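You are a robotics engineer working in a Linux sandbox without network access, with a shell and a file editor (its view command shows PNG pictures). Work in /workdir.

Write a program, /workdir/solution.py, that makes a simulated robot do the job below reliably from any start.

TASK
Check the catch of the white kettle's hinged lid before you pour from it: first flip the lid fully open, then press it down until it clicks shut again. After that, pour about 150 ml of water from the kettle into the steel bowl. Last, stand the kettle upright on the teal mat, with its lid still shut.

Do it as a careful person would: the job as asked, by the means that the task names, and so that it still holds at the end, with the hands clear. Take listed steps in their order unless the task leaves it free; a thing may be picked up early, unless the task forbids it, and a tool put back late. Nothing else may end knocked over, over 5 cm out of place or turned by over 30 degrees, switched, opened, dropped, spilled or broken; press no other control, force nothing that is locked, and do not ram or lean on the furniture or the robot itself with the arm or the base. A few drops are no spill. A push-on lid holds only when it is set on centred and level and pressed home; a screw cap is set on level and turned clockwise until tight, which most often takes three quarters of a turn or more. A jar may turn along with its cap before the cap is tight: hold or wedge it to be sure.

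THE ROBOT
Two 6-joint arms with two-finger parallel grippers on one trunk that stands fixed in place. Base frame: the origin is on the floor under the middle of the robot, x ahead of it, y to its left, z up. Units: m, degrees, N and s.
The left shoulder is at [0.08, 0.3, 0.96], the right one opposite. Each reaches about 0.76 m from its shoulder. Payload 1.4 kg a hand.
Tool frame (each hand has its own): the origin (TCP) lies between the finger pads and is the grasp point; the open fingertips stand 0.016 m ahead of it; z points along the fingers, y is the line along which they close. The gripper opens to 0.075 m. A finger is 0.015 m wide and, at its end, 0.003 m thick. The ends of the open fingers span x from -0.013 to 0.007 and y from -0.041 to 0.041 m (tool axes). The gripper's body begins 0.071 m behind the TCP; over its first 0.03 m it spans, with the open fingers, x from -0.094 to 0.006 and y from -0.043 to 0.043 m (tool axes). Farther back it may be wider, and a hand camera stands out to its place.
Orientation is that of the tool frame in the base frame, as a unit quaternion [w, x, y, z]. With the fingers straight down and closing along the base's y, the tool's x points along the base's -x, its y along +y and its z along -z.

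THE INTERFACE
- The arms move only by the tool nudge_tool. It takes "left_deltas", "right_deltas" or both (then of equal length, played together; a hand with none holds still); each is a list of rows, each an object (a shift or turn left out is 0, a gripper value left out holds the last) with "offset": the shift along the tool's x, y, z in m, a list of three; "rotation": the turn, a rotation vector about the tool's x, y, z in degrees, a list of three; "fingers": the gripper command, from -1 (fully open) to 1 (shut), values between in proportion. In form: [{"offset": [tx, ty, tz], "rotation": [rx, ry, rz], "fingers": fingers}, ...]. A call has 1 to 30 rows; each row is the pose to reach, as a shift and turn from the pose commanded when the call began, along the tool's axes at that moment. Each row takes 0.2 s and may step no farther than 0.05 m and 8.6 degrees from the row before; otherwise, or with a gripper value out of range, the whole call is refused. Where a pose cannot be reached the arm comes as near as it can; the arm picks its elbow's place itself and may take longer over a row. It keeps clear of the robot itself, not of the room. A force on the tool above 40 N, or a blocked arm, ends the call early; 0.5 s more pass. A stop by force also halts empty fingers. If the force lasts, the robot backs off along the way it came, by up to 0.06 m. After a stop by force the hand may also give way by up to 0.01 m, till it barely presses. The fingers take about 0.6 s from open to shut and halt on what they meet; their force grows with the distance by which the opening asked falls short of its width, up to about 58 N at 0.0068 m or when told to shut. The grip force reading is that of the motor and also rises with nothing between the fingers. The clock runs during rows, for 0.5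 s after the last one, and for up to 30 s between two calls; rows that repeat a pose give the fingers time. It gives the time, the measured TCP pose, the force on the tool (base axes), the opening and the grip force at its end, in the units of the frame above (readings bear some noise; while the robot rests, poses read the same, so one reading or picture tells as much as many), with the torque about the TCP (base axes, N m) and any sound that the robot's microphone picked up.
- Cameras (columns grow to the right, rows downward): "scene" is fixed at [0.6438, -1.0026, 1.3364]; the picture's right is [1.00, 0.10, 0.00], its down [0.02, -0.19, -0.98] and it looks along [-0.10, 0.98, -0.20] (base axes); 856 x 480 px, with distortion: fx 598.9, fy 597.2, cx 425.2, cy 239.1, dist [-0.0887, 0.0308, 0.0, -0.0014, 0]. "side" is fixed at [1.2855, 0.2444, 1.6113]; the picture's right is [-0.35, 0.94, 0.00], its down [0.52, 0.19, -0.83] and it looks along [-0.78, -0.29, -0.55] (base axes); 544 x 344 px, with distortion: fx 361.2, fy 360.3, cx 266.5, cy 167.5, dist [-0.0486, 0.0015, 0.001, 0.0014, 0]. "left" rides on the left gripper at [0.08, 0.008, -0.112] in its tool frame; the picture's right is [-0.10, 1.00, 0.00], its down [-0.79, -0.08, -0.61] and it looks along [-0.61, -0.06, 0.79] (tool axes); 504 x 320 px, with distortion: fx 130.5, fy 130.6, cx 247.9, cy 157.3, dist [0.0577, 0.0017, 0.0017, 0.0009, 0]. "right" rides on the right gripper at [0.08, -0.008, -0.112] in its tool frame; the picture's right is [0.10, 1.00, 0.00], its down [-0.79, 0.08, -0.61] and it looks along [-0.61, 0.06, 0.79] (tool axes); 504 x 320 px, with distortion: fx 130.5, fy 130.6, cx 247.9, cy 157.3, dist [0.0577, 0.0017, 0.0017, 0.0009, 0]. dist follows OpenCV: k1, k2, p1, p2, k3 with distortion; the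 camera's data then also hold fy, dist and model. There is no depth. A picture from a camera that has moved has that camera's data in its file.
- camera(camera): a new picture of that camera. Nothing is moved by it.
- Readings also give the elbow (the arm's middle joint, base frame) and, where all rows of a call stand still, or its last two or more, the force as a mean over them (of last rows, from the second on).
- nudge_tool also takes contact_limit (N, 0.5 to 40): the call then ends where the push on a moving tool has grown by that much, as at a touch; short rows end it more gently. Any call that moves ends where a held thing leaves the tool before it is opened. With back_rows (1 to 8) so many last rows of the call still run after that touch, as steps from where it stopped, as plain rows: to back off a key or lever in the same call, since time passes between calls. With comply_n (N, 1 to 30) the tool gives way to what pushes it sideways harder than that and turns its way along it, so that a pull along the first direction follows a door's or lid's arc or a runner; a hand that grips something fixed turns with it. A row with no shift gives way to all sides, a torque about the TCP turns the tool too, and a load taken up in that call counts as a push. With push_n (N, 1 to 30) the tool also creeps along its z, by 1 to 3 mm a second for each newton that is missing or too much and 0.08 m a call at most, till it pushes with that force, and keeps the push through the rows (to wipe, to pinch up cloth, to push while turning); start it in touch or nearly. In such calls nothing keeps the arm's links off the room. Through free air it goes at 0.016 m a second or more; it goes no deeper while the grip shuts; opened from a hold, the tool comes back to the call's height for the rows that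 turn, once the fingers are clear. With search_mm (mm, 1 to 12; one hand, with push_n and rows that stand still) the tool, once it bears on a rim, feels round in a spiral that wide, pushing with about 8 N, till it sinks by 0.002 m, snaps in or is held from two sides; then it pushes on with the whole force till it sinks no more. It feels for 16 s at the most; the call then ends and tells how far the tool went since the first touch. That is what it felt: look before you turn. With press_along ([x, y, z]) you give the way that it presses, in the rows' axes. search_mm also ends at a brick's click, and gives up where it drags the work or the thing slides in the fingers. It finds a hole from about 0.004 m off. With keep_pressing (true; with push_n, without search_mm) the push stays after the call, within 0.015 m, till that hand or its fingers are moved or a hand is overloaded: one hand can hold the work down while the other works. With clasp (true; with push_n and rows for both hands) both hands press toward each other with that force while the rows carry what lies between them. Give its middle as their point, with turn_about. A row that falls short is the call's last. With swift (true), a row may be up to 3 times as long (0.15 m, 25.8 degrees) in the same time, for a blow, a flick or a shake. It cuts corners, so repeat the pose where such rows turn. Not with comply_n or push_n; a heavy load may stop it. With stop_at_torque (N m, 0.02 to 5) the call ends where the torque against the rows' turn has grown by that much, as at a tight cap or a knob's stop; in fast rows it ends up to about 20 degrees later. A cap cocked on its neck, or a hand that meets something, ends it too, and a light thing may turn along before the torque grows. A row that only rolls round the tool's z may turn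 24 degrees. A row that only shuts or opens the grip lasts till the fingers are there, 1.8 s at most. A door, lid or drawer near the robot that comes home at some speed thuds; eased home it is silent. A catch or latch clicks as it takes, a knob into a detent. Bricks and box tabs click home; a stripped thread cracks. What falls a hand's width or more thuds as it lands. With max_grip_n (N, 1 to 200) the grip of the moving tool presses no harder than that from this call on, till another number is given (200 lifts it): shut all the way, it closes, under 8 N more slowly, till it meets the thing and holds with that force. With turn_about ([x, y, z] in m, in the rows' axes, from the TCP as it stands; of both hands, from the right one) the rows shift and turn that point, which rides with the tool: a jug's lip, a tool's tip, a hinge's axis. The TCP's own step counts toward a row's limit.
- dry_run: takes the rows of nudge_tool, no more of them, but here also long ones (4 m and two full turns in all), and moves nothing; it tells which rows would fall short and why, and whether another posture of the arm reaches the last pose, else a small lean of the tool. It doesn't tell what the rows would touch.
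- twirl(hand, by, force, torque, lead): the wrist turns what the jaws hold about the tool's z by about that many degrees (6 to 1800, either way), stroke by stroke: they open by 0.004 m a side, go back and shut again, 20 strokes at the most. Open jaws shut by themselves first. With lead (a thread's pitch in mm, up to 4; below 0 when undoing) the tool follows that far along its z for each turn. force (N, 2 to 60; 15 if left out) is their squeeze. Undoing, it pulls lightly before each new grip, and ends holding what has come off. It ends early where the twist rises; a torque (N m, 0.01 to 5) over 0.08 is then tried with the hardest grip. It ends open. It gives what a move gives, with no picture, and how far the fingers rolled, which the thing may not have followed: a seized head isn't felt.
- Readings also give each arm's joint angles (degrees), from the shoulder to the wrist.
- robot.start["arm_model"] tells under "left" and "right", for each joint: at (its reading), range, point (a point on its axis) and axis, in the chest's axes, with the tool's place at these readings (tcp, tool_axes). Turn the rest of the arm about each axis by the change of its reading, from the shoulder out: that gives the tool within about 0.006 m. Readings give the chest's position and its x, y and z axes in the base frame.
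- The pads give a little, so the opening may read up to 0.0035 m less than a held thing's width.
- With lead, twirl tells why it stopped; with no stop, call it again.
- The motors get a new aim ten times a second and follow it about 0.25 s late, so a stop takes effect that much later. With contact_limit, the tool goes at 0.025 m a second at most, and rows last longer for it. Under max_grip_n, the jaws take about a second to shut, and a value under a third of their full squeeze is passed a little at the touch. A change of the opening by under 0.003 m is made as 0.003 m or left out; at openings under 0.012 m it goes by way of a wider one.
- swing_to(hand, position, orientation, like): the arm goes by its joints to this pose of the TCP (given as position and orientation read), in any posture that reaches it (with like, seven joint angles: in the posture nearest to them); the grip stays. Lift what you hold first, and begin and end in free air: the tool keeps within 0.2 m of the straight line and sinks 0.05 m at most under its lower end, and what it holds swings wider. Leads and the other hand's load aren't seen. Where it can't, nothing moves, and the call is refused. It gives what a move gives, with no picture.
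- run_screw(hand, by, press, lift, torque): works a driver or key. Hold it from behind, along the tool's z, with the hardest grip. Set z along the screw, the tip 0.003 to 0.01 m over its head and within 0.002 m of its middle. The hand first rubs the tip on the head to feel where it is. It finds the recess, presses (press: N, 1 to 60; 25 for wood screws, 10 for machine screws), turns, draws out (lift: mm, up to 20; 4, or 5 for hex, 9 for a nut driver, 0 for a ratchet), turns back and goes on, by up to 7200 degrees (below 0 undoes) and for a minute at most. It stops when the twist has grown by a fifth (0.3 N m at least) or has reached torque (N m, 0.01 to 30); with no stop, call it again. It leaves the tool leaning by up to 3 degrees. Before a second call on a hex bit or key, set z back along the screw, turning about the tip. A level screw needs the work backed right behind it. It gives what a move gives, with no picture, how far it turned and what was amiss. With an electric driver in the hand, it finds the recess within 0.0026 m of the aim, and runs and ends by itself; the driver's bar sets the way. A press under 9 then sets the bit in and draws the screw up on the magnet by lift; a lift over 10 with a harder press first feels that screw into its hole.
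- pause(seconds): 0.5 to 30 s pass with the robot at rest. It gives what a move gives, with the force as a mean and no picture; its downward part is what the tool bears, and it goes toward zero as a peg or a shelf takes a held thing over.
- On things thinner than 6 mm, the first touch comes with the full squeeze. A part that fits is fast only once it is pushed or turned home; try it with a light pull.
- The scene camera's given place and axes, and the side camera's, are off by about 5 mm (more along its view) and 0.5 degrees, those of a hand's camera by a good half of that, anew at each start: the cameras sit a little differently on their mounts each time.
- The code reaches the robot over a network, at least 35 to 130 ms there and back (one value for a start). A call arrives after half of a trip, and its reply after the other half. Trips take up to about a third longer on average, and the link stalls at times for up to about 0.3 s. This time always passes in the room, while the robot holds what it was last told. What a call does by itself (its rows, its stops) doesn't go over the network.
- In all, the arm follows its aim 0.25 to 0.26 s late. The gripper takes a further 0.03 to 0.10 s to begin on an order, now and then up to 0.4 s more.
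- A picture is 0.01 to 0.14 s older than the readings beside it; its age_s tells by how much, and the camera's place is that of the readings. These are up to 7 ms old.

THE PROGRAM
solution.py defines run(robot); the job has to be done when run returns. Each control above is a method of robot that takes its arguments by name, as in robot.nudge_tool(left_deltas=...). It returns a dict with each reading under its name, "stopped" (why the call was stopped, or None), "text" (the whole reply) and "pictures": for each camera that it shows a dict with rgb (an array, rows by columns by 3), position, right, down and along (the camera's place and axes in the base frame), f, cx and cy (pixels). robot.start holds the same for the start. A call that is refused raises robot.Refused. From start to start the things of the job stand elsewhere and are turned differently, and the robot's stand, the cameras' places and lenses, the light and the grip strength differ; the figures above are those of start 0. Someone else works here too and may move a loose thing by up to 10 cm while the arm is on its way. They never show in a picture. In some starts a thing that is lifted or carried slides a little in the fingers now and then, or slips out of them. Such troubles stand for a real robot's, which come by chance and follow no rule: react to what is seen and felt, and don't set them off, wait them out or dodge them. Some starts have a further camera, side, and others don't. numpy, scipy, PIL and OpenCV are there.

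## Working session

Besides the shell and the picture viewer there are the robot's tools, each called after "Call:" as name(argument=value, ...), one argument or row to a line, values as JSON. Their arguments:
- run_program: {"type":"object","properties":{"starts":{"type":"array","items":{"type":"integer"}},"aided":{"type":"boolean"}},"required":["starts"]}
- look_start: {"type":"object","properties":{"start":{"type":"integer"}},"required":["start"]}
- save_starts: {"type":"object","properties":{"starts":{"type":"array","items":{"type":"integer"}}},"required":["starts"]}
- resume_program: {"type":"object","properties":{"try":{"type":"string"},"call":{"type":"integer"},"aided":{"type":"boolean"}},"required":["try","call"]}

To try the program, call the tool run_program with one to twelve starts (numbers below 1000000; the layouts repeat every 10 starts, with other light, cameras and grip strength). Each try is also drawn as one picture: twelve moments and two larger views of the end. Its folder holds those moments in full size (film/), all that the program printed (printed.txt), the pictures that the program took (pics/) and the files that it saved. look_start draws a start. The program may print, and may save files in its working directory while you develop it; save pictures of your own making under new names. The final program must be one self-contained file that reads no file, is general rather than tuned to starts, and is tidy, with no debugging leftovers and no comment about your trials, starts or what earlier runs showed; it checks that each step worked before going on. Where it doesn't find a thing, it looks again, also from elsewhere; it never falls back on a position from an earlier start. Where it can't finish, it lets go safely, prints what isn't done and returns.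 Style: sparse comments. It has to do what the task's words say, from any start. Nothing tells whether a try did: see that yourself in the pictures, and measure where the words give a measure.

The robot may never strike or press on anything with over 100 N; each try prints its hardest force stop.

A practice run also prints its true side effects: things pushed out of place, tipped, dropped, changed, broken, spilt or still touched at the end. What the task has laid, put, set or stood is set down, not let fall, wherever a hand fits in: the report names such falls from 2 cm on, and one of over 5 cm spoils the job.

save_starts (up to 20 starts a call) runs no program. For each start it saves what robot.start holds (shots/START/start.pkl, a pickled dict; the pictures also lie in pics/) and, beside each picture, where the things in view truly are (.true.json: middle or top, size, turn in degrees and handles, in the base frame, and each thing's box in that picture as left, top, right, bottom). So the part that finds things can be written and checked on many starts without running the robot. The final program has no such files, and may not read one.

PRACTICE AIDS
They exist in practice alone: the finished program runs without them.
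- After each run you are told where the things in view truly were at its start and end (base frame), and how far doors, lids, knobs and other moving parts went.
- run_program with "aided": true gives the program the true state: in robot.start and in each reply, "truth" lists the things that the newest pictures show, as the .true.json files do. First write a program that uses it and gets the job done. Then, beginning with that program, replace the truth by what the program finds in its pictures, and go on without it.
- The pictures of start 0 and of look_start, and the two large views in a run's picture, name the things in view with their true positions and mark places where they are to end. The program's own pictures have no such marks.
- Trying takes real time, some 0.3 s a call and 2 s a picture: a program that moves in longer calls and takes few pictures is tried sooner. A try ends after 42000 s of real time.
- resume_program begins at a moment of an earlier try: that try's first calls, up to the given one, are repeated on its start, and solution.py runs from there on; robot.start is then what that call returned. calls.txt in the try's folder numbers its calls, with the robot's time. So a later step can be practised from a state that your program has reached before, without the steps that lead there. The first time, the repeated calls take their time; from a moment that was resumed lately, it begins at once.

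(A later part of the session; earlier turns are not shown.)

```bash
cd /workdir/src; cat d_job.py
```

```text
# ---- the job

def grasp(lean, azimuth, place):
    """The tool coming from this azimuth, leaning down, with its camera below."""
    return pose(turn(Z, azimuth) @ turn(Y, -90 - lean) @ turn(Z, 180), place)


def knob_grasp(lean, azimuth=0, lid=0, knob=(-0.0035, 0, 0.0095)):
    return grasp(lean, azimuth, apply(about(HINGE, Y, lid), KNOB)) @ inv(pose(p=knob))


def handle_grasp(side):
    """From the side, with one finger through the handle."""
    out = Y if side == "right" else -Y
    return pose(turn(Y, -3.9), (0.1263, 0, 0.085)) @ grasp(15, heading(out), -0.028 * out) @ pose(p=(-0.002, 0, -0.016))


def way_out(hold):
    """Offsets in the kettle's frame that draw the finger out of the handle."""
    out = radial(heading(-hold[:3, 2]))
    return [0.045 * out + 0.004 * Z, 0.08 * out + 0.015 * Z, 0.09 * out + (0.02, 0, 0.1)]


def mass_centre(tilt):
    return np.array([np.interp(tilt, [0, 90], [0.012, 0.004]), 0, np.interp(tilt, [0, 70, 95], [0.06, 0.075, 0.079])])


def pouring(bowl, azimuth, tilt):
    """The kettle tilted toward the azimuth, its spout well inside the bowl's rim and its body clear of it."""
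    inside, t = 0.08, np.radians(np.maximum(tilt, 1))
    height = np.maximum(np.minimum(inside / np.tan(t) + 0.04, 0.195 * np.cos(t) + 0.045), 0.05)
    spout = bowl - (BOWL_RADIUS - inside) * radial(azimuth) + np.multiply.outer(BOWL_HEIGHT + height, Z)
    return pose(turn(Z, azimuth + 180) @ turn(Y, -tilt), spout) @ pose(p=-SPOUT)


def around(place, reach, yaws):
    """Places to stand the kettle near this one, clear of the table's front edge."""
    steps = np.arange(-reach, reach + 0.001, 0.02)
    return np.concatenate([standing(place + (x, y, 0), yaws) for x in steps for y in steps
                           if np.hypot(x, y) <= reach + 0.001 and place[0] + x > min(0.42, place[0] + reach - 0.01)])


class Flow:
    """Estimates the water poured from noisy weighings. Each guess holds the tilt at which the water begins to run,
    the millilitres that a further degree frees, and the share of the freed water that runs out in a second."""

    def __init__(self):
        guesses = np.meshgrid(np.arange(SAFE_TILT - 3, 115, 0.2), np.linspace(16, 23, 5), np.geomspace(0.22, 0.55, 5))
        self.onset, self.slope, self.pace = (g.ravel() for g in guesses)
        self.out = np.zeros(len(self.onset))
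        self.totals, self.terms = [self.out - 12], [(0, 0, 30)]  # the drift to be expected
        self.poured = self.freed = self.load = 0

    def add(self, load, tilt, side, seconds):
        freed = np.maximum(self.slope * (tilt - self.onset), self.out)
        self.out = self.out + (freed - self.out) * (1 - np.exp(-self.pace * seconds))
        # The true total stays the same; its reading also holds the friction and a small drift with the tilt.
        self.totals.append(load / WATER + self.out)
        self.terms.append((1, side, tilt - SAFE_TILT))
        A, totals = np.array(self.terms), np.array(self.totals)
        cost = np.sum((totals - A @ (np.linalg.pinv(A) @ totals)) ** 2, 0) / (2 * 12 ** 2)
        belief = np.exp(cost.min() - cost)
        self.poured, self.freed, total = np.average([self.out, freed, totals[1:].mean(0)], 1, belief)
        self.load = (total - self.poured) * WATER


class Job:
    def __init__(self, robot):
        self.link = Link(robot)
        self.left, self.right = Arm(self.link, "left"), Arm(self.link, "right")
        self.fixed = [name for name in ("scene", "side") if name in robot.start["pictures"]]
        self.level = {}
        self.kettle = self.bowl = self.mat = None
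        self.holder = self.held = None  # the arm on the handle, and its tool in the kettle's frame
        self.weight, self.opened, self.lifted, self.poured = 11, False, False, 0
        self.exits = {}  # for a hand at the kettle: its way out
        self.way_back = []  # for the kettle over the bowl

    # -- finding

    def fixed_views(self):
        views = []
        for name in self.fixed:
            view = self.link.view(name)
            if name not in self.level:  # the bowl's apparent size tells how far the camera's pitch is off
                T, score = find_round(view, bowl_outline)
                self.level[name] = np.clip(T[2, 3] - TABLE, -0.025, 0.025) if score > 0.45 else 0
            view.T[2, 3] -= self.level[name]
            views.append(view)
        return views

    def find(self, name, finder, views=None, least=0.36):
        """Gives the place on the table and the views and poses that agree on it. Free hands move aside and look too."""
        free = [arm for arm in (self.left, self.right) if arm not in self.exits]
        for yaw in (None, -50, 5, 35):
            if yaw is not None:
                for arm in free:
                    self.rest(arm, yaw if arm is free[0] else -50)
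                views = self.fixed_views() + [arm.view() for arm in free]
            found = [(view, *finder(view)) for view in views or self.fixed_views()]
            _, best, top = max(found, key=lambda f: f[2])
            if top > least:
                found = [f for f in found if f[2] > least and apart(f[1], best)[0] < 0.04]
                place = np.average([T[:3, 3] for _, T, _ in found], 0, [score ** 2 for _, _, score in found])
                return np.r_[place[:2], TABLE], found
        raise Trouble(f"the {name} is not to be seen")

    def find_kettle(self, views=None, yaw=None):
        last = None if self.kettle is None else self.kettle[:3, 3]
        place, found = self.find("kettle", lambda view: find_round(view, round_outline, last), views)
        if yaw is None:
            yaws = np.arange(0, 360, 5)
            yaw = yaws[np.argmax(sum(yaw_scores(view, T, yaws) for view, T, _ in found))]
        self.kettle = standing(place, yaw)

    def find_bowl(self, views=None):
        self.bowl = self.find("bowl", lambda view: find_round(view, bowl_outline, self.bowl), views)[0]

    def find_mat(self, K, views=None):
        try:
            self.mat = self.find("mat", lambda view: find_mat(view, K), views, 0.25)[0] + MAT_HEIGHT * Z
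        except Trouble:
            if self.mat is None or norm(self.mat[:2] - K[:2, 3]) > 0.06:  # else the kettle covers it
                raise

    def survey(self):
        views = self.fixed_views()
        self.find_bowl(views)
        self.find_kettle(views)

    def sight(self, arm, K):
        """The kettle's pose as this hand's camera sees it, that is with the hand's own errors."""
        T, score = find_near(arm.view(), K)
        if score < 0.48:
            raise Trouble(f"the {arm.side} hand has lost sight of the kettle")
        return T

    # -- going to and from the kettle

    def room(self, T, balls=HAND):
        return clearance(T, balls, self.bowl, BOWL_RADIUS, BOWL_HEIGHT)

    def travel(self, arm, target):
        """A free move, over the top where the direct way passes near the kettle or the bowl."""
        options = []
        for rise in (0, 0.06, 0.12):
            q = arm.chain.inverse(np.array([arm.goal, target]))
            middle = q.mean(0) - rise * np.array([0, 200, 0, 0, 0, 0])
            way = arm.way([arm.chain.forward(middle), target], True)[4:-4]
            free = min(self.room(way).min(), clearance(way, HAND, self.kettle[:3, 3], 0.1, 0.225).min()) if self.kettle is not None else 1
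            options.append((min(free, 0.04) - 0.01 * rise, middle))
        arm.go(arm.chain.forward(max(options, key=lambda o: o[0])[1]), target, by_joints=True, step=0.038)

    def rest(self, arm, yaw=-25):
        arm.bias = np.zeros(6)
        self.travel(arm, arm.chain.forward([yaw, -30, 85, 65, 90, 0]))

    def close_in(self, arm, K, hold, offsets):
        """Goes to a grasp in stages, with a look after each."""
        for offset in offsets:
            self.exits[arm] = [K @ shift(hold, d) for d in offsets[-2::-1]]
            arm.settle(arm.reachable(K @ shift(hold, offset)), 0.002 + 0.02 * norm(offset), fingers=HALF_OPEN)
            K, before = self.sight(arm, K), K
            if apart(K @ hold, before @ hold)[0] > 0.03:
                raise Trouble("the kettle has moved")
        if apart(arm.now, K @ hold)[0] > 0.003:
            arm.settle(arm.reachable(K @ hold))
        return K

    def withdraw(self, arm):
        if arm in self.exits:
            arm.relax()
            arm.grip(HALF_OPEN, max_grip_n=200)
            if arm is self.holder:
                self.exits[arm] = [shift(arm.now, turn(Z, yaw_of(self.carried)) @ d) for d in way_out(self.held)]
                self.holder = None
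            arm.go(*self.exits.pop(arm), step=0.025)

    def start_over(self):
        if self.lifted and self.holder.opening > EMPTY:
            self.come_back()
            self.bring_over(self.kettle)
            self.set_down(self.kettle)
        self.lifted, self.way_back = False, []
        for arm in (self.left, self.right):
            self.withdraw(arm)
            self.rest(arm)
        self.survey()

    def persist(self, action, times):
        for attempt in range(times):
            try:
                if attempt:
                    self.start_over()
                return action()
            except Trouble as trouble:
                if attempt == times - 1:
                    raise
                print(f"Trying again: {trouble}.")

    def hover(self):
        """Brings the left camera to where it sees the whole kettle."""
        arm, place = self.left, self.kettle[:3, 3]
        azimuth = heading(arm.chain.base - place)
        spots = np.array([standing(place, azimuth) @ shift(knob_grasp(30), (back, 0, 0.06)) for back in np.arange(0.06, 0.25, 0.02)])
        self.travel(arm, spots[np.argmax(np.minimum(arm.chain.margin(spots), 8))])
        K = self.sight(arm, self.kettle)
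        self.find_kettle(yaw=yaw_of(K))
        return K

    def take_knob(self, K, lean, azimuth):
        arm, hold = self.left, knob_grasp(lean, azimuth)
        arm.go(arm.reachable(K @ shift(hold, 0.04 * Z)), by_joints=True, fingers=HALF_OPEN)
        K = self.close_in(arm, self.sight(arm, K), hold, [0.035 * Z, 0.012 * Z, 0 * Z])
        arm.go(shift(arm.goal, -0.009 * Z))  # until the fingertips rest on the lid
        arm.grip(1, max_grip_n=200)
        if not 0.016 < arm.opening < 0.028:
            raise Trouble("the knob is not between the fingers")
        arm.relax()
        return self.sight(arm, K)

    def take_handle(self, arm):
        if self.handle_margin(arm, self.kettle) < -1:
            raise Trouble("the handle is out of reach")
        hold = handle_grasp(arm.side)
        near, far, above = way_out(hold)
        self.travel(arm, self.kettle @ shift(hold, above))
        K = self.close_in(arm, self.sight(arm, self.kettle), hold, [far, near, 0 * Z])
        arm.grip(1, max_grip_n=200)
        self.holder, self.held = arm, inv(K) @ arm.now
        self.check_grip()
        arm.calibrate(self.held, self.kettle[:3, 3])

    def look_at_grip(self):
        """Follows the kettle's place in the hand, and tells whether it has been made out."""
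        arm = self.holder
        if arm.opening > 0.024:  # the fingers may have given and be shutting again
            self.link.call("pause", seconds=1.5)
        if arm.opening < EMPTY:
            raise Trouble("the handle is not between the fingers")
        T, score = find_held(arm.view(), arm.now @ inv(self.held), self.held[:3, 3])
        held = inv(T) @ arm.now
        seen = score > 0.35 and norm(HANDLE - held[:3, 3], axis=1).min() < 0.025 and np.min(apply(held, HAND[:, :3])[:, 2] - HAND[:, 3]) > -0.005
        self.held = held if seen else self.held
        return seen and arm.opening < 0.03

    def check_grip(self):
        seen = self.look_at_grip()
        slip, middle = handle_grasp(self.holder.side) @ inv(self.held), 0.085 * Z
        if not seen or norm(apply(slip, middle) - middle) > 0.018 or slip[2, 2] < np.cos(np.radians(16)):
            raise Trouble("the kettle doesn't sit right in the fingers")

    # -- turning the kettle's handle toward the robot

    def handle_margin(self, arm, K):
        """Degrees to spare for taking and lifting a kettle that stands so; a hand near the bowl counts against it."""
        hold = self.held if arm is self.holder else handle_grasp(arm.side)
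        before, centre = K @ shift(hold, way_out(hold)[1]), apply(inv(hold), mass_centre(0))
        return np.min([arm.chain.margin(before), arm.chain.margin(K @ shift(hold, LOW * Z), -self.weight * Z, centre),
                       200 * (np.min([self.room(before), self.room(K @ hold), self.room(K, BODY)], 0) - 0.02)], 0)

    def working_margin(self, K):
        hold = handle_grasp("right")
        knob = [self.left.chain.margin(K @ knob_grasp(45), -25 * Z, np.zeros(3)), self.left.chain.margin(K @ shift(knob_grasp(45), 0.035 * Z))]
        raised = self.right.chain.margin(self.right.raised(K, HIGH) @ hold, -self.weight * Z, apply(inv(hold), mass_centre(0)))
        return np.min([self.handle_margin(self.right, K), 2 * np.min(knob, 0), raised + 3], 0)

    def plan_stroke(self, K):
        """Lean and azimuth of the grasp, and the turn and shift of the next stroke."""
        chain, place, yaw = self.left.chain, K[:3, 3], yaw_of(K)
        spots = around(place, 0.12, np.arange(140, 191, 5))
        target = spots[np.argmax(np.minimum(self.working_margin(spots), 15) - 50 * norm(spots[:, :3, 3] - place, axis=1))]
        avoid = heading(self.bowl - place) if norm(self.bowl - place) < 0.29 else 30
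        wanted, way = (yaw_of(target) - avoid) % 360 - (yaw - avoid) % 360, target[:3, 3] - place
        if abs(wanted) < min(norm(way) / 0.0012, 40):  # the kettle slides easily only while it turns
            wanted = 60 if wanted >= 0 else -60
        way = way * min(1, 0.0006 * min(abs(wanted), 80) / (norm(way) + 1e-6))
        facing, azimuths, options = heading(chain.base - place), np.arange(-60, 61, 5), []
        for lean in range(45, 19, -5):
            first, last = [np.minimum(*[chain.margin(standing(p + up, facing + azimuths) @ knob_grasp(lean)) for up in (0, 0.04 * Z)]) > 4
                           for p in (place, place + way)]
            first &= (lean > 42) | (np.abs(wrap(facing + azimuths - yaw)) > 32)  # keeps the camera off the handle
            for a in azimuths[first] if last.any() else []:
                sweep = np.clip(wanted, azimuths[last][0] - a, azimuths[last][-1] - a)
                options.append((abs(wanted - sweep) + 1.2 * (45 - lean) + 0.1 * abs(a + sweep / 2), lean, facing + a - yaw, sweep))
        if not options:
            raise Trouble("the knob is out of reach")
        return (*min(options)[1:], way)

    def face_handle(self):
        arm = self.left
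        for strokes in range(8):
            K = self.hover()
            if self.working_margin(self.kettle) > (4 if strokes else 6):
                return K
            lean, azimuth, sweep, way = self.plan_stroke(self.kettle)
            K = self.take_knob(K, lean, azimuth)
            hold = inv(K) @ arm.goal
            t = np.linspace(0, 1, 13)[1:]
            stroke = shift(K @ standing((0, 0, 0), sweep * t), np.outer(t, way)) @ hold
            stroke = stroke[(arm.chain.margin(stroke) > 0) | (t < 0.3)]
            self.exits[arm] = [shift(stroke[-1], 0.04 * Z)]
            arm.go(*stroke, step=0.018)
            self.withdraw(arm)
            self.kettle = standing(self.kettle[:3, 3] + way, yaw_of(self.kettle) + 0.9 * sweep)
        raise Trouble("the handle won't come round")

    # -- the lid

    def pull_catch(self):
        """Pulls the knob up harder and harder while the other hand holds the kettle down."""
        left, right = self.left, self.right
        at_knob, free = apply(inv(self.held), KNOB), False
        with contextlib.suppress(Trouble):
            for pull in range(4, 35, 2):
                height = left.now[2, 3] - apply(right.now, at_knob)[2]
                right.go(right.goal, force=min(pull - 4, 21) * Z, point=at_knob)
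                left.go(left.goal, force=-pull * Z, point=np.zeros(3))
                free = left.now[2, 3] - apply(right.now, at_knob)[2] - height > 0.012 or left.now[2, 3] - left.goal[2, 3] > 0.02
                if free or left.opening < 0.006:
                    break
        left.relax()
        right.go(right.goal, force=0 * Z, step=0.045, swings=True)
        if not free or left.opening < 0.006:
            raise Trouble("the catch hasn't let go")

    def swing_lid(self, mount, knob, to):
        """Leads the knob round the hinge. The kettle rides on the right hand, the knob on the left. Gives the angle reached."""
        def angle():
            spoke = apply(inv(self.right.now @ mount) @ self.left.now, knob) - HINGE
            return np.degrees(np.arctan2(spoke[2], -spoke[0]) - np.arctan2(*((KNOB - HINGE)[[2, 0]] * [1, -1])))

        angles = np.linspace(angle(), to, 8)[1:]
        way = self.right.now @ mount @ knob_grasp(np.interp(angles, [0, 82], [45, 25]), 0, angles, knob)
        self.exits[self.left] = [shift(way[-1], 0.04 * Z)]
        self.left.go(*way, step=0.012)
        return angle()

    def flip_lid(self, K):
        mount, knob = inv(self.right.now) @ K, apply(inv(self.left.now) @ K, KNOB)
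        self.pull_catch()
        self.left.grip(1, max_grip_n=12)  # lets the knob turn between the pads
        with contextlib.suppress(Trouble):
            self.opened = any(self.swing_lid(mount, knob, to) > 81 for to in (102, 112)) and self.left.opening > 0.006
            self.link.clicked = False
            self.swing_lid(mount, knob, -2)
            if self.opened and self.left.opening > 0.006:
                return
        self.left.relax()
        self.left.grip(HALF_OPEN)
        self.swing_lid(mount, 0.05 * Z, 85)  # the lid may still stand open: the fingertips push it over
        self.left.grip(1)
        self.swing_lid(mount, 0.025 * Z, 15)
        raise Trouble("the lid hasn't followed the hand")

    def lid_gives(self):
        """Tries the lid with a light pull."""
        arm = self.left
        arm.relax()
        arm.grip(1, max_grip_n=12)
        height = arm.now[2, 3]
        arm.go(arm.goal, force=-6 * Z, point=np.zeros(3))
        risen = arm.now[2, 3] - height
        arm.go(arm.goal, force=0 * Z)
        return risen > 0.003

    def press_lid(self):
        arm = self.left
        arm.grip(1, max_grip_n=200)
        for push in range(4, 33, 4):
            try:
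                arm.go(arm.goal, force=push * Z, point=np.zeros(3))
            except Refusal:  # the aim of so hard a push lies within the other hand
                self.withdraw(self.right)
                self.rest(self.right)
            if self.link.clicked:
                break
        arm.go(arm.goal, force=0 * Z)
        if not self.link.clicked and self.lid_gives():
            raise Trouble("the lid hasn't clicked shut")

    def check_lid(self):
        K = self.face_handle()
        self.left.go(K @ shift(knob_grasp(35), (0.03, 0, 0.05)), by_joints=True)
        self.take_handle(self.right)
        K = self.take_knob(self.sight(self.left, K), 45, 0)
        self.link.clicked = False
        if not self.opened:
            self.flip_lid(K)
        self.press_lid()
        self.withdraw(self.left)
        self.rest(self.left)

    # -- carrying

    @property
    def carried(self):
        return self.holder.truly @ inv(self.held)

    def carry(self, *poses, tilt=0, share=1, step=0.045):
        """Takes the kettle through these poses, bearing this share of its weight in the end."""
        self.holder.go(*[self.holder.as_read(K @ self.held) for K in poses], force=-share * self.weight * Z,
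                       point=apply(inv(self.held), mass_centre(tilt)), step=step, swings=share > 0)

    def lift(self):
        self.look_at_grip()
        home, self.holder.bias = self.carried, np.zeros(6)
        self.kettle, self.lifted = standing(self.kettle[:3, 3], yaw_of(home)), True
        self.carry(home, share=0.75, step=0.04)
        self.carry(shift(home, 0.06 * Z), step=0.025)
        if not self.look_at_grip():
            raise Trouble("the kettle has slipped in the fingers")

    def come_back(self):
        if self.way_back:
            self.carry(self.way_back[0], tilt=ENTRY_TILT)
            self.carry(self.way_back[1])
            self.way_back = []

    def suited(self, K):
        """This pose of the kettle, turned as far as the present grip calls for."""
        turns = np.arange(-50, 51, 5)
        spots = K @ standing((0, 0, 0), turns)
        return spots[np.argmax(np.minimum(self.handle_margin(self.holder, spots), -2) - 0.1 * np.abs(turns))]

    def bring_over(self, K):
        """Carries the kettle well above the table and comes down to just over this place."""
        arm = self.holder
        self.look_at_grip()
        here = standing(np.r_[self.carried[:2, 3], TABLE], yaw_of(self.carried))
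        if apart(here, K)[0] > 0.06:
            climb = [arm.raised(here, 0.1)] if self.carried[2, 3] < TABLE + 0.09 else []
            self.carry(*climb, arm.raised(self.suited(K), 0.1))
            self.look_at_grip()
            self.carry(arm.raised(self.suited(K), 0.1), shift(self.suited(K), LOW * Z))
        else:
            self.carry(shift(self.suited(K), LOW * Z))

    def set_down(self, K):
        self.look_at_grip()
        K = self.suited(K)
        self.carry(shift(K, 0.02 * Z), step=0.015)
        self.carry(K, share=0.7, step=0.015)
        self.carry(K, share=0, step=0.025)
        self.kettle, self.lifted = standing(np.r_[K[:2, 3], TABLE], yaw_of(K)), False

    # -- pouring

    def entry(self, azimuth):
        return shift(pouring(self.bowl, azimuth, ENTRY_TILT), 0.04 * Z)

    def plan_pour(self):
        """The direction of pouring that leaves the joints the most room, on the way and at full tilt."""
        def margin(azimuth):
            way = blend(self.right.raised(self.kettle, HIGH), self.entry(azimuth), np.linspace(0.2, 1, 5))
            poses = np.concatenate([way, pouring(self.bowl, azimuth, np.array([SAFE_TILT, 85, 100]))])
            return self.right.chain.margin(poses @ self.held, -self.weight * Z, apply(inv(self.held), mass_centre(70))).min()

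        return max(range(-110, -44, 5), key=margin)

    def bowl_has_moved(self):
        before = self.bowl
        self.find_bowl()
        moved = norm(self.bowl - before) > 0.02
        self.bowl = self.bowl if moved else before
        return moved

    def dose(self, azimuth, wanted):
        """Tilts the kettle little by little and weighs it by the wrist's sag, bobbing so that the friction cancels."""
        arm, held, already = self.holder, self.held, self.poured
        flow, count, clock = Flow(), 0, self.link.time

        def bob(tilt, weigh=True):
            nonlocal count, clock
            side, count = (-1) ** count, count + 1
            arm.goal, arm.point = arm.as_read(pouring(self.bowl, azimuth, tilt) @ held), apply(inv(held), mass_centre(tilt))
            arm.hop(shift(arm.aim(arm.goal, arm.force, arm.point), 0.007 * side * Z))
            if count % 4 == 2 and (tilt == SAFE_TILT or flow.freed - flow.poured < 25):
                self.check_grip()
                if count % 12 == 10 and self.bowl_has_moved():
                    raise Trouble("the bowl has moved")
            if weigh:
                reached = np.degrees(np.arccos((arm.truly @ inv(held))[2, 2]))
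                flow.add(arm.load(apply(inv(self.held), mass_centre(tilt))), reached, side, self.link.time - clock)
            self.poured, clock = already + flow.poured, self.link.time

        def weigh_at_rest(tilt):
            for step in np.arange(tilt - 9, SAFE_TILT, -9):
                bob(step, False)
            for n in range(12):
                bob(SAFE_TILT, n > 1)

        tilt = SAFE_TILT
        weigh_at_rest(tilt)
        for short in (25, 10, 10):  # stops a little early at first, and tops up after weighing
            for step in np.arange(tilt - 1, SAFE_TILT, -9)[::-1]:
                bob(step, False)
            for _ in range(70):
                tilt = min(tilt + np.clip((wanted + 35 - flow.freed) / 90, 0, 1.3), FULL_TILT)
                bob(tilt)
                if flow.poured > wanted - short:
                    break
            weigh_at_rest(tilt)
            if flow.poured > wanted - 14 or tilt == FULL_TILT:
                break
            tilt -= 2
        self.weight = flow.load

    def pour(self):
        arm = self.right
        if self.poured > AMOUNT - 25:
            return
        if self.holder is None and self.working_margin(self.kettle) < 2:
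            self.check_lid()  # turning the kettle by its knob may undo the catch
        if self.holder is None:
            self.take_handle(arm)
        self.lift()
        self.check_grip()
        self.carry(arm.raised(self.kettle, HIGH))
        self.find_bowl()
        for _ in range(3):
            self.check_grip()
            azimuth = self.plan_pour()
            self.way_back = [self.entry(azimuth), arm.raised(self.kettle, HIGH)]
            self.carry(self.entry(azimuth), tilt=ENTRY_TILT)
            if not self.bowl_has_moved():
                break
        self.check_grip()
        self.carry(pouring(self.bowl, azimuth, SAFE_TILT), tilt=SAFE_TILT)
        self.dose(azimuth, AMOUNT - self.poured)
        self.come_back()
        if self.poured < AMOUNT - 35:
            raise Trouble(f"only about {self.poured:.0f} ml have run out")

    # -- putting it on the mat

    def plan_stand(self, arm):
        """The best pose on the mat for this arm, and its margin. Gives up a little of the centring for reach."""
        inward = radial(heading(arm.chain.base - self.mat))
        spots = np.concatenate([standing(self.mat + d * inward, np.arange(130, 260, 5)) for d in (0, 0.01, 0.02, 0.03)])
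        margins = self.handle_margin(arm, spots)
        offsets = norm(spots[:, :3, 3] - self.mat, axis=1)
        best = np.argmax(np.minimum(margins, 0.02 * margins) - 200 * offsets)
        return spots[best], margins[best] - 200 * offsets[best]

    def plan_handover(self, taker):
        """A pose near the last one where the holder can stand the kettle and the other arm take it, also if it ends up a little turned."""
        spots = around(self.kettle[:3, 3], 0.16, np.arange(160, 226, 5))
        margins = [self.handle_margin(self.holder, spots)] + [self.handle_margin(taker, spots @ pose(turn(Z, a))) for a in (-6, 6)]
        return spots[np.argmax(np.minimum(np.min(margins, 0), 6) - 25 * norm(spots[:, :3, 3] - self.kettle[:3, 3], axis=1))]

    def pass_to(self, arm):
        """Has the kettle lifted by this arm, by way of the table if the other one holds it or is nearer."""
        other = self.left if arm is self.right else self.right
        if self.holder is None and self.handle_margin(arm, self.kettle) < 1:
            if self.handle_margin(other, self.kettle) < 1:
                self.check_lid()
            else:
                self.take_handle(other)
            self.lift()
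        if self.holder is other:
            spot = self.plan_handover(arm)
            self.bring_over(spot)
            self.set_down(spot)
            self.withdraw(other)
            self.rest(other)
            self.find_kettle(yaw=yaw_of(self.kettle))
        if self.holder is None:
            self.take_handle(arm)
            self.lift()

    def move_to_mat(self):
        arm = max((self.left, self.right), key=lambda arm: min(self.plan_stand(arm)[1], 4) + (arm is self.holder))
        self.pass_to(arm)
        for _ in range(3):
            mat, spot = self.mat, self.plan_stand(arm)[0]
            if self.handle_margin(arm, spot) < -6:
                raise Trouble("the mat is out of reach")
            self.bring_over(spot)
            self.find_mat(self.carried)
            if norm(self.mat - mat) < 0.02:
                break
        self.set_down(spot)
        self.withdraw(arm)
        self.rest(arm)

    def off_centre(self):
        views = self.fixed_views()
        self.find_kettle(views, yaw_of(self.kettle))
        self.find_mat(self.kettle, views)
        return norm(self.mat[:2] - self.kettle[:2, 3])

    def stand_on_mat(self):
        if self.holder:
            self.find_mat(self.carried)
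            self.move_to_mat()
        for tolerance in (0.028, 0.04):
            if self.off_centre() < tolerance:
                return
            self.move_to_mat()
        if self.off_centre() > 0.05:
            raise Trouble("the kettle doesn't stand on the mat")


def run(robot):
    job = Job(robot)
    steps = [("check the lid's catch", job.check_lid), ("pour the water", job.pour), ("stand the kettle on the mat", job.stand_on_mat)]
    try:
        job.start_over()
        while steps:
            job.persist(steps[0][1], 6)
            steps.pop(0)
        print(f"Done, with about {job.poured:.0f} ml poured.")
    except Trouble as trouble:
        print(f"Not done: {', '.join(name for name, _ in steps)}. Reason: {trouble}.")
        with contextlib.suppress(Trouble):
            job.start_over()
```

```bash
cd /workdir/src; cat a_geom.py c_arm.py
```

```text
"""Checks the kettle's lid catch, pours 150 ml into the bowl and stands the kettle on the mat.

Poses are 4 x 4 matrices. The kettle's frame has its origin under the middle of the lid and x toward the handle.
"""
import contextlib
import copy

import cv2
import numpy as np
from scipy.spatial.transform import Rotation

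X, Y, Z = np.eye(3)
inv, norm = np.linalg.inv, np.linalg.norm

TABLE = 0.9
KNOB = np.array([-0.0124, 0, 0.2206])
HINGE = np.array([0.059, 0, 0.199])
SPOUT = np.array([-0.082, 0, 0.195])
BOWL_RADIUS, BOWL_HEIGHT = 0.13, 0.125
MAT_HALF, MAT_HEIGHT = 0.0925, 0.006
STIFFNESS = np.array([80, 80, 80, 10, 10, 10])  # N m per radian, shoulder to wrist
JOINT_SPREAD = np.array([1.5, 2.5, 2.5, 3, 3, 5])  # degrees by which their readings may be off
HALF_OPEN = -0.3
EMPTY = 0.014  # an opening too small for the handle
LOW, HIGH = 0.045, 0.165  # heights at which the kettle is carried
AMOUNT, WATER = 150, 0.0094  # ml, and N per ml as the arm's sag shows it
ENTRY_TILT, SAFE_TILT, FULL_TILT = 55, 67, 110


class Trouble(Exception):
    pass


class Refusal(Trouble):
    pass


# ---- geometry

def unit(v):
    return np.asarray(v, float) / norm(v, axis=-1, keepdims=True)


def wrap(deg):
    return (deg + 180) % 360 - 180


def radial(deg):
    a = np.radians(deg)
    return np.stack([np.cos(a), np.sin(a), np.zeros_like(a)], -1)


def heading(v):
    return np.degrees(np.arctan2(v[..., 1], v[..., 0]))


def turn(axis, deg):
    vectors = np.multiply.outer(np.radians(deg), unit(axis))
    return Rotation.from_rotvec(vectors.reshape(-1, 3)).as_matrix().reshape(vectors.shape + (3,))


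def pose(R=np.eye(3), p=(0, 0, 0)):
    T = np.zeros(np.broadcast_shapes(np.shape(R)[:-2], np.shape(p)[:-1]) + (4, 4))
    T[..., :3, :3], T[..., :3, 3], T[..., 3, 3] = R, p, 1
    return T


def shift(T, d):
    return pose(T[..., :3, :3], T[..., :3, 3] + d)


def about(point, axis, deg):
    R = turn(axis, deg)
    return pose(R, point - R @ point)


def apply(T, p):
    return np.asarray(p, float) @ np.swapaxes(T[..., :3, :3], -1, -2) + (T[..., None, :3, 3] if np.ndim(p) > 1 else T[..., :3, 3])


def twist(A, B):
    return Rotation.from_matrix(np.swapaxes(A[..., :3, :3], -1, -2) @ B[..., :3, :3]).as_rotvec()


def apart(A, B):
    return norm(A[..., :3, 3] - B[..., :3, 3], axis=-1), np.degrees(norm(twist(A, B), axis=-1))


def blend(A, B, t):
    t = np.asarray(t, float)[..., None]
    return pose(A[..., :3, :3] @ Rotation.from_rotvec(twist(A, B) * t).as_matrix(), A[..., :3, 3] * (1 - t) + B[..., :3, 3] * t)


def standing(place, yaw):
    return pose(turn(Z, yaw), place)


def yaw_of(T):
    return heading(T[..., :3, 0])


class Chain:
    """Kinematics of one arm: yaw, three pitches, wrist yaw, roll."""

    def __init__(self, start, side):
        model, used = start["arm_model"][side], [0, 1, 3, 4, 5, 6]
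        chest = pose(np.array(start["chest axes"]).T, start["chest position"])
        self.at = np.array(model["at"])[used]
        self.low, self.high = np.array(model["range"])[used].T
        self.points = apply(chest, np.array(model["point"])[used])
        self.axes = unit(np.array(model["axis"])[used] @ chest[:3, :3].T)
        self.tool = chest @ pose(Rotation.from_matrix(np.array(model["tool_axes"]).T).as_matrix(), model["tcp"])
        P, A, self.square = self.lines(np.array([0, 0, 90, 90, 90, 0.]))
        wrist = np.array([P[5][0], P[5][1], P[4][2]])
        self.wrist = apply(inv(self.square), wrist)
        self.signs = np.sign([A[0][2], A[4][0], A[5][2]])
        self.base, self.shoulder = P[0], P[1] - P[0]
        self.upper, self.fore, self.neck = norm(P[2] - P[1]), norm(P[3] - P[2]), norm(wrist - P[3])
        self.crook = np.degrees(np.arctan2(P[3][2] - P[2][2], P[3][0] - P[2][0]))

    def lines(self, q):
        """A point and the direction of each joint's axis, and the tool's pose."""
        T, points, axes = np.eye(4), [], []
        for i, (point, axis) in enumerate(zip(self.points, self.axes)):
            T = T @ about(point, axis, q[..., i] - self.at[i])
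            points.append(apply(T, point))
            axes.append(T[..., :3, :3] @ axis)
        return points, axes, T @ self.tool

    def forward(self, q):
        return self.lines(np.asarray(q, float))[2]

    def inverse(self, T):
        w = apply(T, self.wrist) - self.base
        R = turn(Z, -heading(w)) @ T[..., :3, :3]
        pitch = np.degrees(np.arctan2(R[..., 0, 2], R[..., 2, 2])) % 360
        side = np.degrees(np.arcsin(np.clip(R[..., 1, 2], -1, 1)))
        roll = yaw_of(turn(X, -side) @ turn(Y, 180 - pitch) @ R @ self.square[:3, :3].T)
        r = norm(w[..., :2], axis=-1) - self.shoulder[0] - self.neck * np.sin(np.radians(pitch))
        h = w[..., 2] - self.shoulder[2] - self.neck * np.cos(np.radians(pitch))
        bend = np.arccos(np.clip((r * r + h * h - self.upper ** 2 - self.fore ** 2) / (2 * self.upper * self.fore), -1, 1))
        lean = np.degrees(np.arctan2(r, h) - np.arctan2(self.fore * np.sin(bend), self.upper + self.fore * np.cos(bend)))
        elbow = np.degrees(bend) + self.crook
        return np.stack([heading(w) * self.signs[0], lean, elbow, wrap(pitch - lean - elbow),
                         90 + side * self.signs[1], roll * self.signs[2]], -1)

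    def sag(self, q, force, point):
        """How far each joint gives, in degrees, under a force (base axes) at a point (tool axes)."""
        points, axes, T = self.lines(q)
        torques = [np.sum(a * np.cross(apply(T, point) - p, force), -1) for p, a in zip(points, axes)]
        return np.degrees(np.stack(torques, -1) / STIFFNESS)

    def margin(self, T, force=None, point=None):
        """Degrees left to the nearest joint limit or to a stretched elbow, also for the command that bears a force."""
        q = self.inverse(T)
        postures = np.array([q] if force is None else [q, q - self.sag(q, force, point)])
        limits = np.minimum(postures - self.low, self.high - postures).min(-1)
        return np.minimum(limits, (postures[..., 2] - self.crook - 20) / 2).min(0)


# ---- moving

class Link:
    """The robot with its newest readings, and whether a click has been heard."""

    def __init__(self, robot):
        self.robot, self.reply, self.clicked = robot, robot.start, False

    def call(self, name, **arguments):
        try:
            self.reply = getattr(self.robot, name)(**arguments)
        except self.robot.Refused as refusal:
            raise Refusal(f"a move was refused ({refusal})") from refusal
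        self.clicked |= "click" in self.reply["text"].lower()
        return self.reply

    @property
    def time(self):
        return self.reply["time_s"]

    def view(self, camera):
        return View(self.robot.camera(camera=camera)["pictures"][camera])


class Arm:
    """One arm. The goal is where the tool should read; the command leads it by the give of the soft joints."""

    def __init__(self, link, side):
        self.link, self.side = link, side
        self.chain = Chain(link.robot.start, side)
        self.command = self.goal = self.now
        self.bias, self.force, self.point = np.zeros(6), np.zeros(3), np.zeros(3)
        self.error = np.zeros(6)  # the true joint angles less their readings
        self.mount = np.eye(4), 0.5  # where the fingers appear in the tool's frame, and how well they were seen

    def read(self, name):
        return self.link.reply[f"{self.side}_{name}"]

    @property
    def now(self):
        return pose(Rotation.from_quat(np.roll(self.read("orientation"), -1)).as_matrix(), self.read("position"))

    @property
    def opening(self):
        return self.read("finger_gap")

    @property
    def truly(self):
        return self.chain.forward(self.chain.inverse(self.now) + self.error)

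    def as_read(self, T):
        return self.chain.forward(self.chain.inverse(T) - self.error)

    def calibrate(self, held, place):
        """Estimates the joints' errors from a thing in the hand that is known to stand upright at this place."""
        K = self.chain.forward(self.chain.inverse(self.now) + np.eye(7, 6, -1)) @ inv(held)
        misfit = np.column_stack([(K[:, :3, 3] - place) / [0.008, 0.008, 0.003], K[:, :2, 2] / 0.02])
        J = misfit[1:] - misfit[0]
        self.error = -np.linalg.solve(J @ J.T + np.diag(JOINT_SPREAD ** -2), J @ misfit[0])

    def raised(self, K, height):
        """This pose higher up, and drawn in so that it stays within reach."""
        return shift(K, height * Z + 0.45 * (height - LOW) * radial(heading(self.chain.base - K[..., :3, 3])))

    def reachable(self, T):
        """This pose, turned from the present one no farther than the joints allow."""
        options = pose(blend(self.goal, T, np.linspace(1, 0, 11))[:, :3, :3], T[:3, 3])
        return options[np.argmax(np.minimum(self.chain.margin(options), 2))]

    def load(self, point):
        """The weight at a point of the tool that explains the sag of elbow and wrist, friction and all."""
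        q, shares = np.delete(self.read("joint angles"), 2), np.array([0, 0, 0.9, 1, 0, 0])
        return (q - self.chain.inverse(self.command)) @ shares / (self.chain.sag(q + self.error, -Z, point) @ shares)

    def aim(self, T, force, point, extra=0):
        q = self.chain.inverse(T)
        q = q - self.chain.sag(q, force, point) + self.bias + extra
        return self.chain.forward(np.clip(q, self.chain.low + 0.3, self.chain.high - 0.3))

    def check(self, reply):
        if reply["stopped"] or "out of reach" in reply["text"]:
            self.command = self.goal = self.now
            self.bias, self.force = np.zeros(6), np.zeros(3)
            raise Trouble(f"the {self.side} arm was stopped ({reply['stopped'] or 'out of reach'})")

    def rows(self, poses, fingers=None, **options):
        for first in range(0, len(poses), 30):
            part = np.array(poses[first:first + 30])
            rows = [{"offset": offset.tolist(), "rotation": np.degrees(rotation).tolist(), **({} if fingers is None else {"fingers": fingers})}
                    for offset, rotation in zip(apply(inv(self.command), part[:, :3, 3]), twist(self.command, part))]
            reply = self.link.call("nudge_tool", **{self.side + "_deltas": rows}, **options)
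            self.command = part[-1]
            self.check(reply)

    def hop(self, T):
        reply = self.link.call("swing_to", hand=self.side, position=T[:3, 3].tolist(), like=np.insert(self.chain.inverse(T), 2, 0).tolist(),
                               orientation=np.roll(Rotation.from_matrix(T[:3, :3]).as_quat(), 1).tolist())
        self.command = T
        self.check(reply)

    def way(self, targets, by_joints=False):
        stops, t = [self.goal, *targets], np.linspace(0, 1, 21)[1:]
        if by_joints:
            q = self.chain.inverse(np.array(stops))
            return self.chain.forward(np.concatenate([a + np.outer(t, b - a) for a, b in zip(q, q[1:])]))
        return np.concatenate([blend(A, B, t) for A, B in zip(stops, stops[1:])])

    def go(self, *targets, force=None, point=None, by_joints=False, step=0.03, fingers=None, swings=False):
        """Moves through the targets while the force borne changes evenly to the one given."""
        force = self.force if force is None else force
        self.point = self.point if point is None else point
        way = self.way(targets, by_joints)
        forces = self.force + np.outer(np.linspace(0, 1, len(way) + 1)[1:], force - self.force)
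        aims = np.concatenate([[self.command], self.aim(way, forces, self.point)])
        distance, angle = apart(aims[:-1], aims[1:])
        length = np.r_[0, np.cumsum(np.maximum(distance, angle / 200) / step + 1e-9)]
        at = np.interp(np.linspace(0, length[-1], int(np.ceil(length[-1])) + 1)[1:], length, np.arange(len(length)))
        k = np.minimum(at.astype(int), len(length) - 2)
        poses = blend(aims[k], aims[k + 1], at - k)
        self.goal, self.force = way[-1], force
        # Rows that end with a large lead count as blocked, so a loaded arm goes in short swings.
        if swings or np.abs(self.chain.inverse(self.goal) - self.chain.inverse(poses[-1])).max() > 6:
            for T in poses:
                self.hop(T)
        else:
            self.rows(poses, fingers)

    def settle(self, target, tolerance=0.002, **options):
        self.go(target, **options)
        for _ in range(4):
            distance, angle = apart(self.goal, self.now)
            if distance < tolerance and angle < 700 * tolerance:
                break
            error = self.chain.inverse(self.goal) - self.chain.inverse(self.now)
            self.bias = np.clip(self.bias + 0.8 * error, -4, 4)
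            self.go(self.goal)

    def grip(self, fingers, **options):
        try:
            self.rows([self.command] * 2, fingers, **options)
        except Trouble:  # once more from where the hand has come to
            self.rows([self.command] * 2, fingers, **options)

    def relax(self):
        """Stays where the hand is and stops pushing."""
        self.bias = np.zeros(6)
        with contextlib.suppress(Trouble):
            self.go(self.now, force=np.zeros(3), step=0.039)

    def view(self):
        """A picture, its camera's place put right by how the open fingers appear."""
        view, tool = self.link.view(self.side), self.now
        if self.opening > 0.04:
            T, score = fit(view, lambda eye: finger_outline(eye, self.opening), tool, MOUNT_SPREAD, (10, 8, 6, 4, 3, 2, 2), (0.08, 0, -0.112))
            self.mount = best_of([self.mount, (inv(tool) @ T, score)])
        view.T = tool @ inv(tool @ self.mount[0]) @ view.T
        view.hide_gripper(tool, self.opening)
        return view


HAND = np.array([(-0.005, 0, -0.005, 0.03), (-0.025, 0, -0.05, 0.045), (-0.044, 0, -0.09, 0.06), (-0.044, 0, -0.166, 0.05),
                 (0.03, 0, -0.115, 0.025), (0.075, 0, -0.115, 0.03)])
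BODY = np.concatenate([np.column_stack([SHELL, np.zeros(len(SHELL))]), [(*SPOUT, 0), (0.055, -0.095, 0.02, 0.015), (0.125, 0, 0.04, 0.012)]])


def clearance(T, balls, place, radius, height):
    """The distance from balls (middle, radius) that ride on T to an upright cylinder."""
    P = apply(T, balls[:, :3]) - place
    return np.min(np.hypot(np.maximum(norm(P[..., :2], axis=-1) - radius, 0), np.maximum(P[..., 2] - height, 0)) - balls[:, 3], -1)
```

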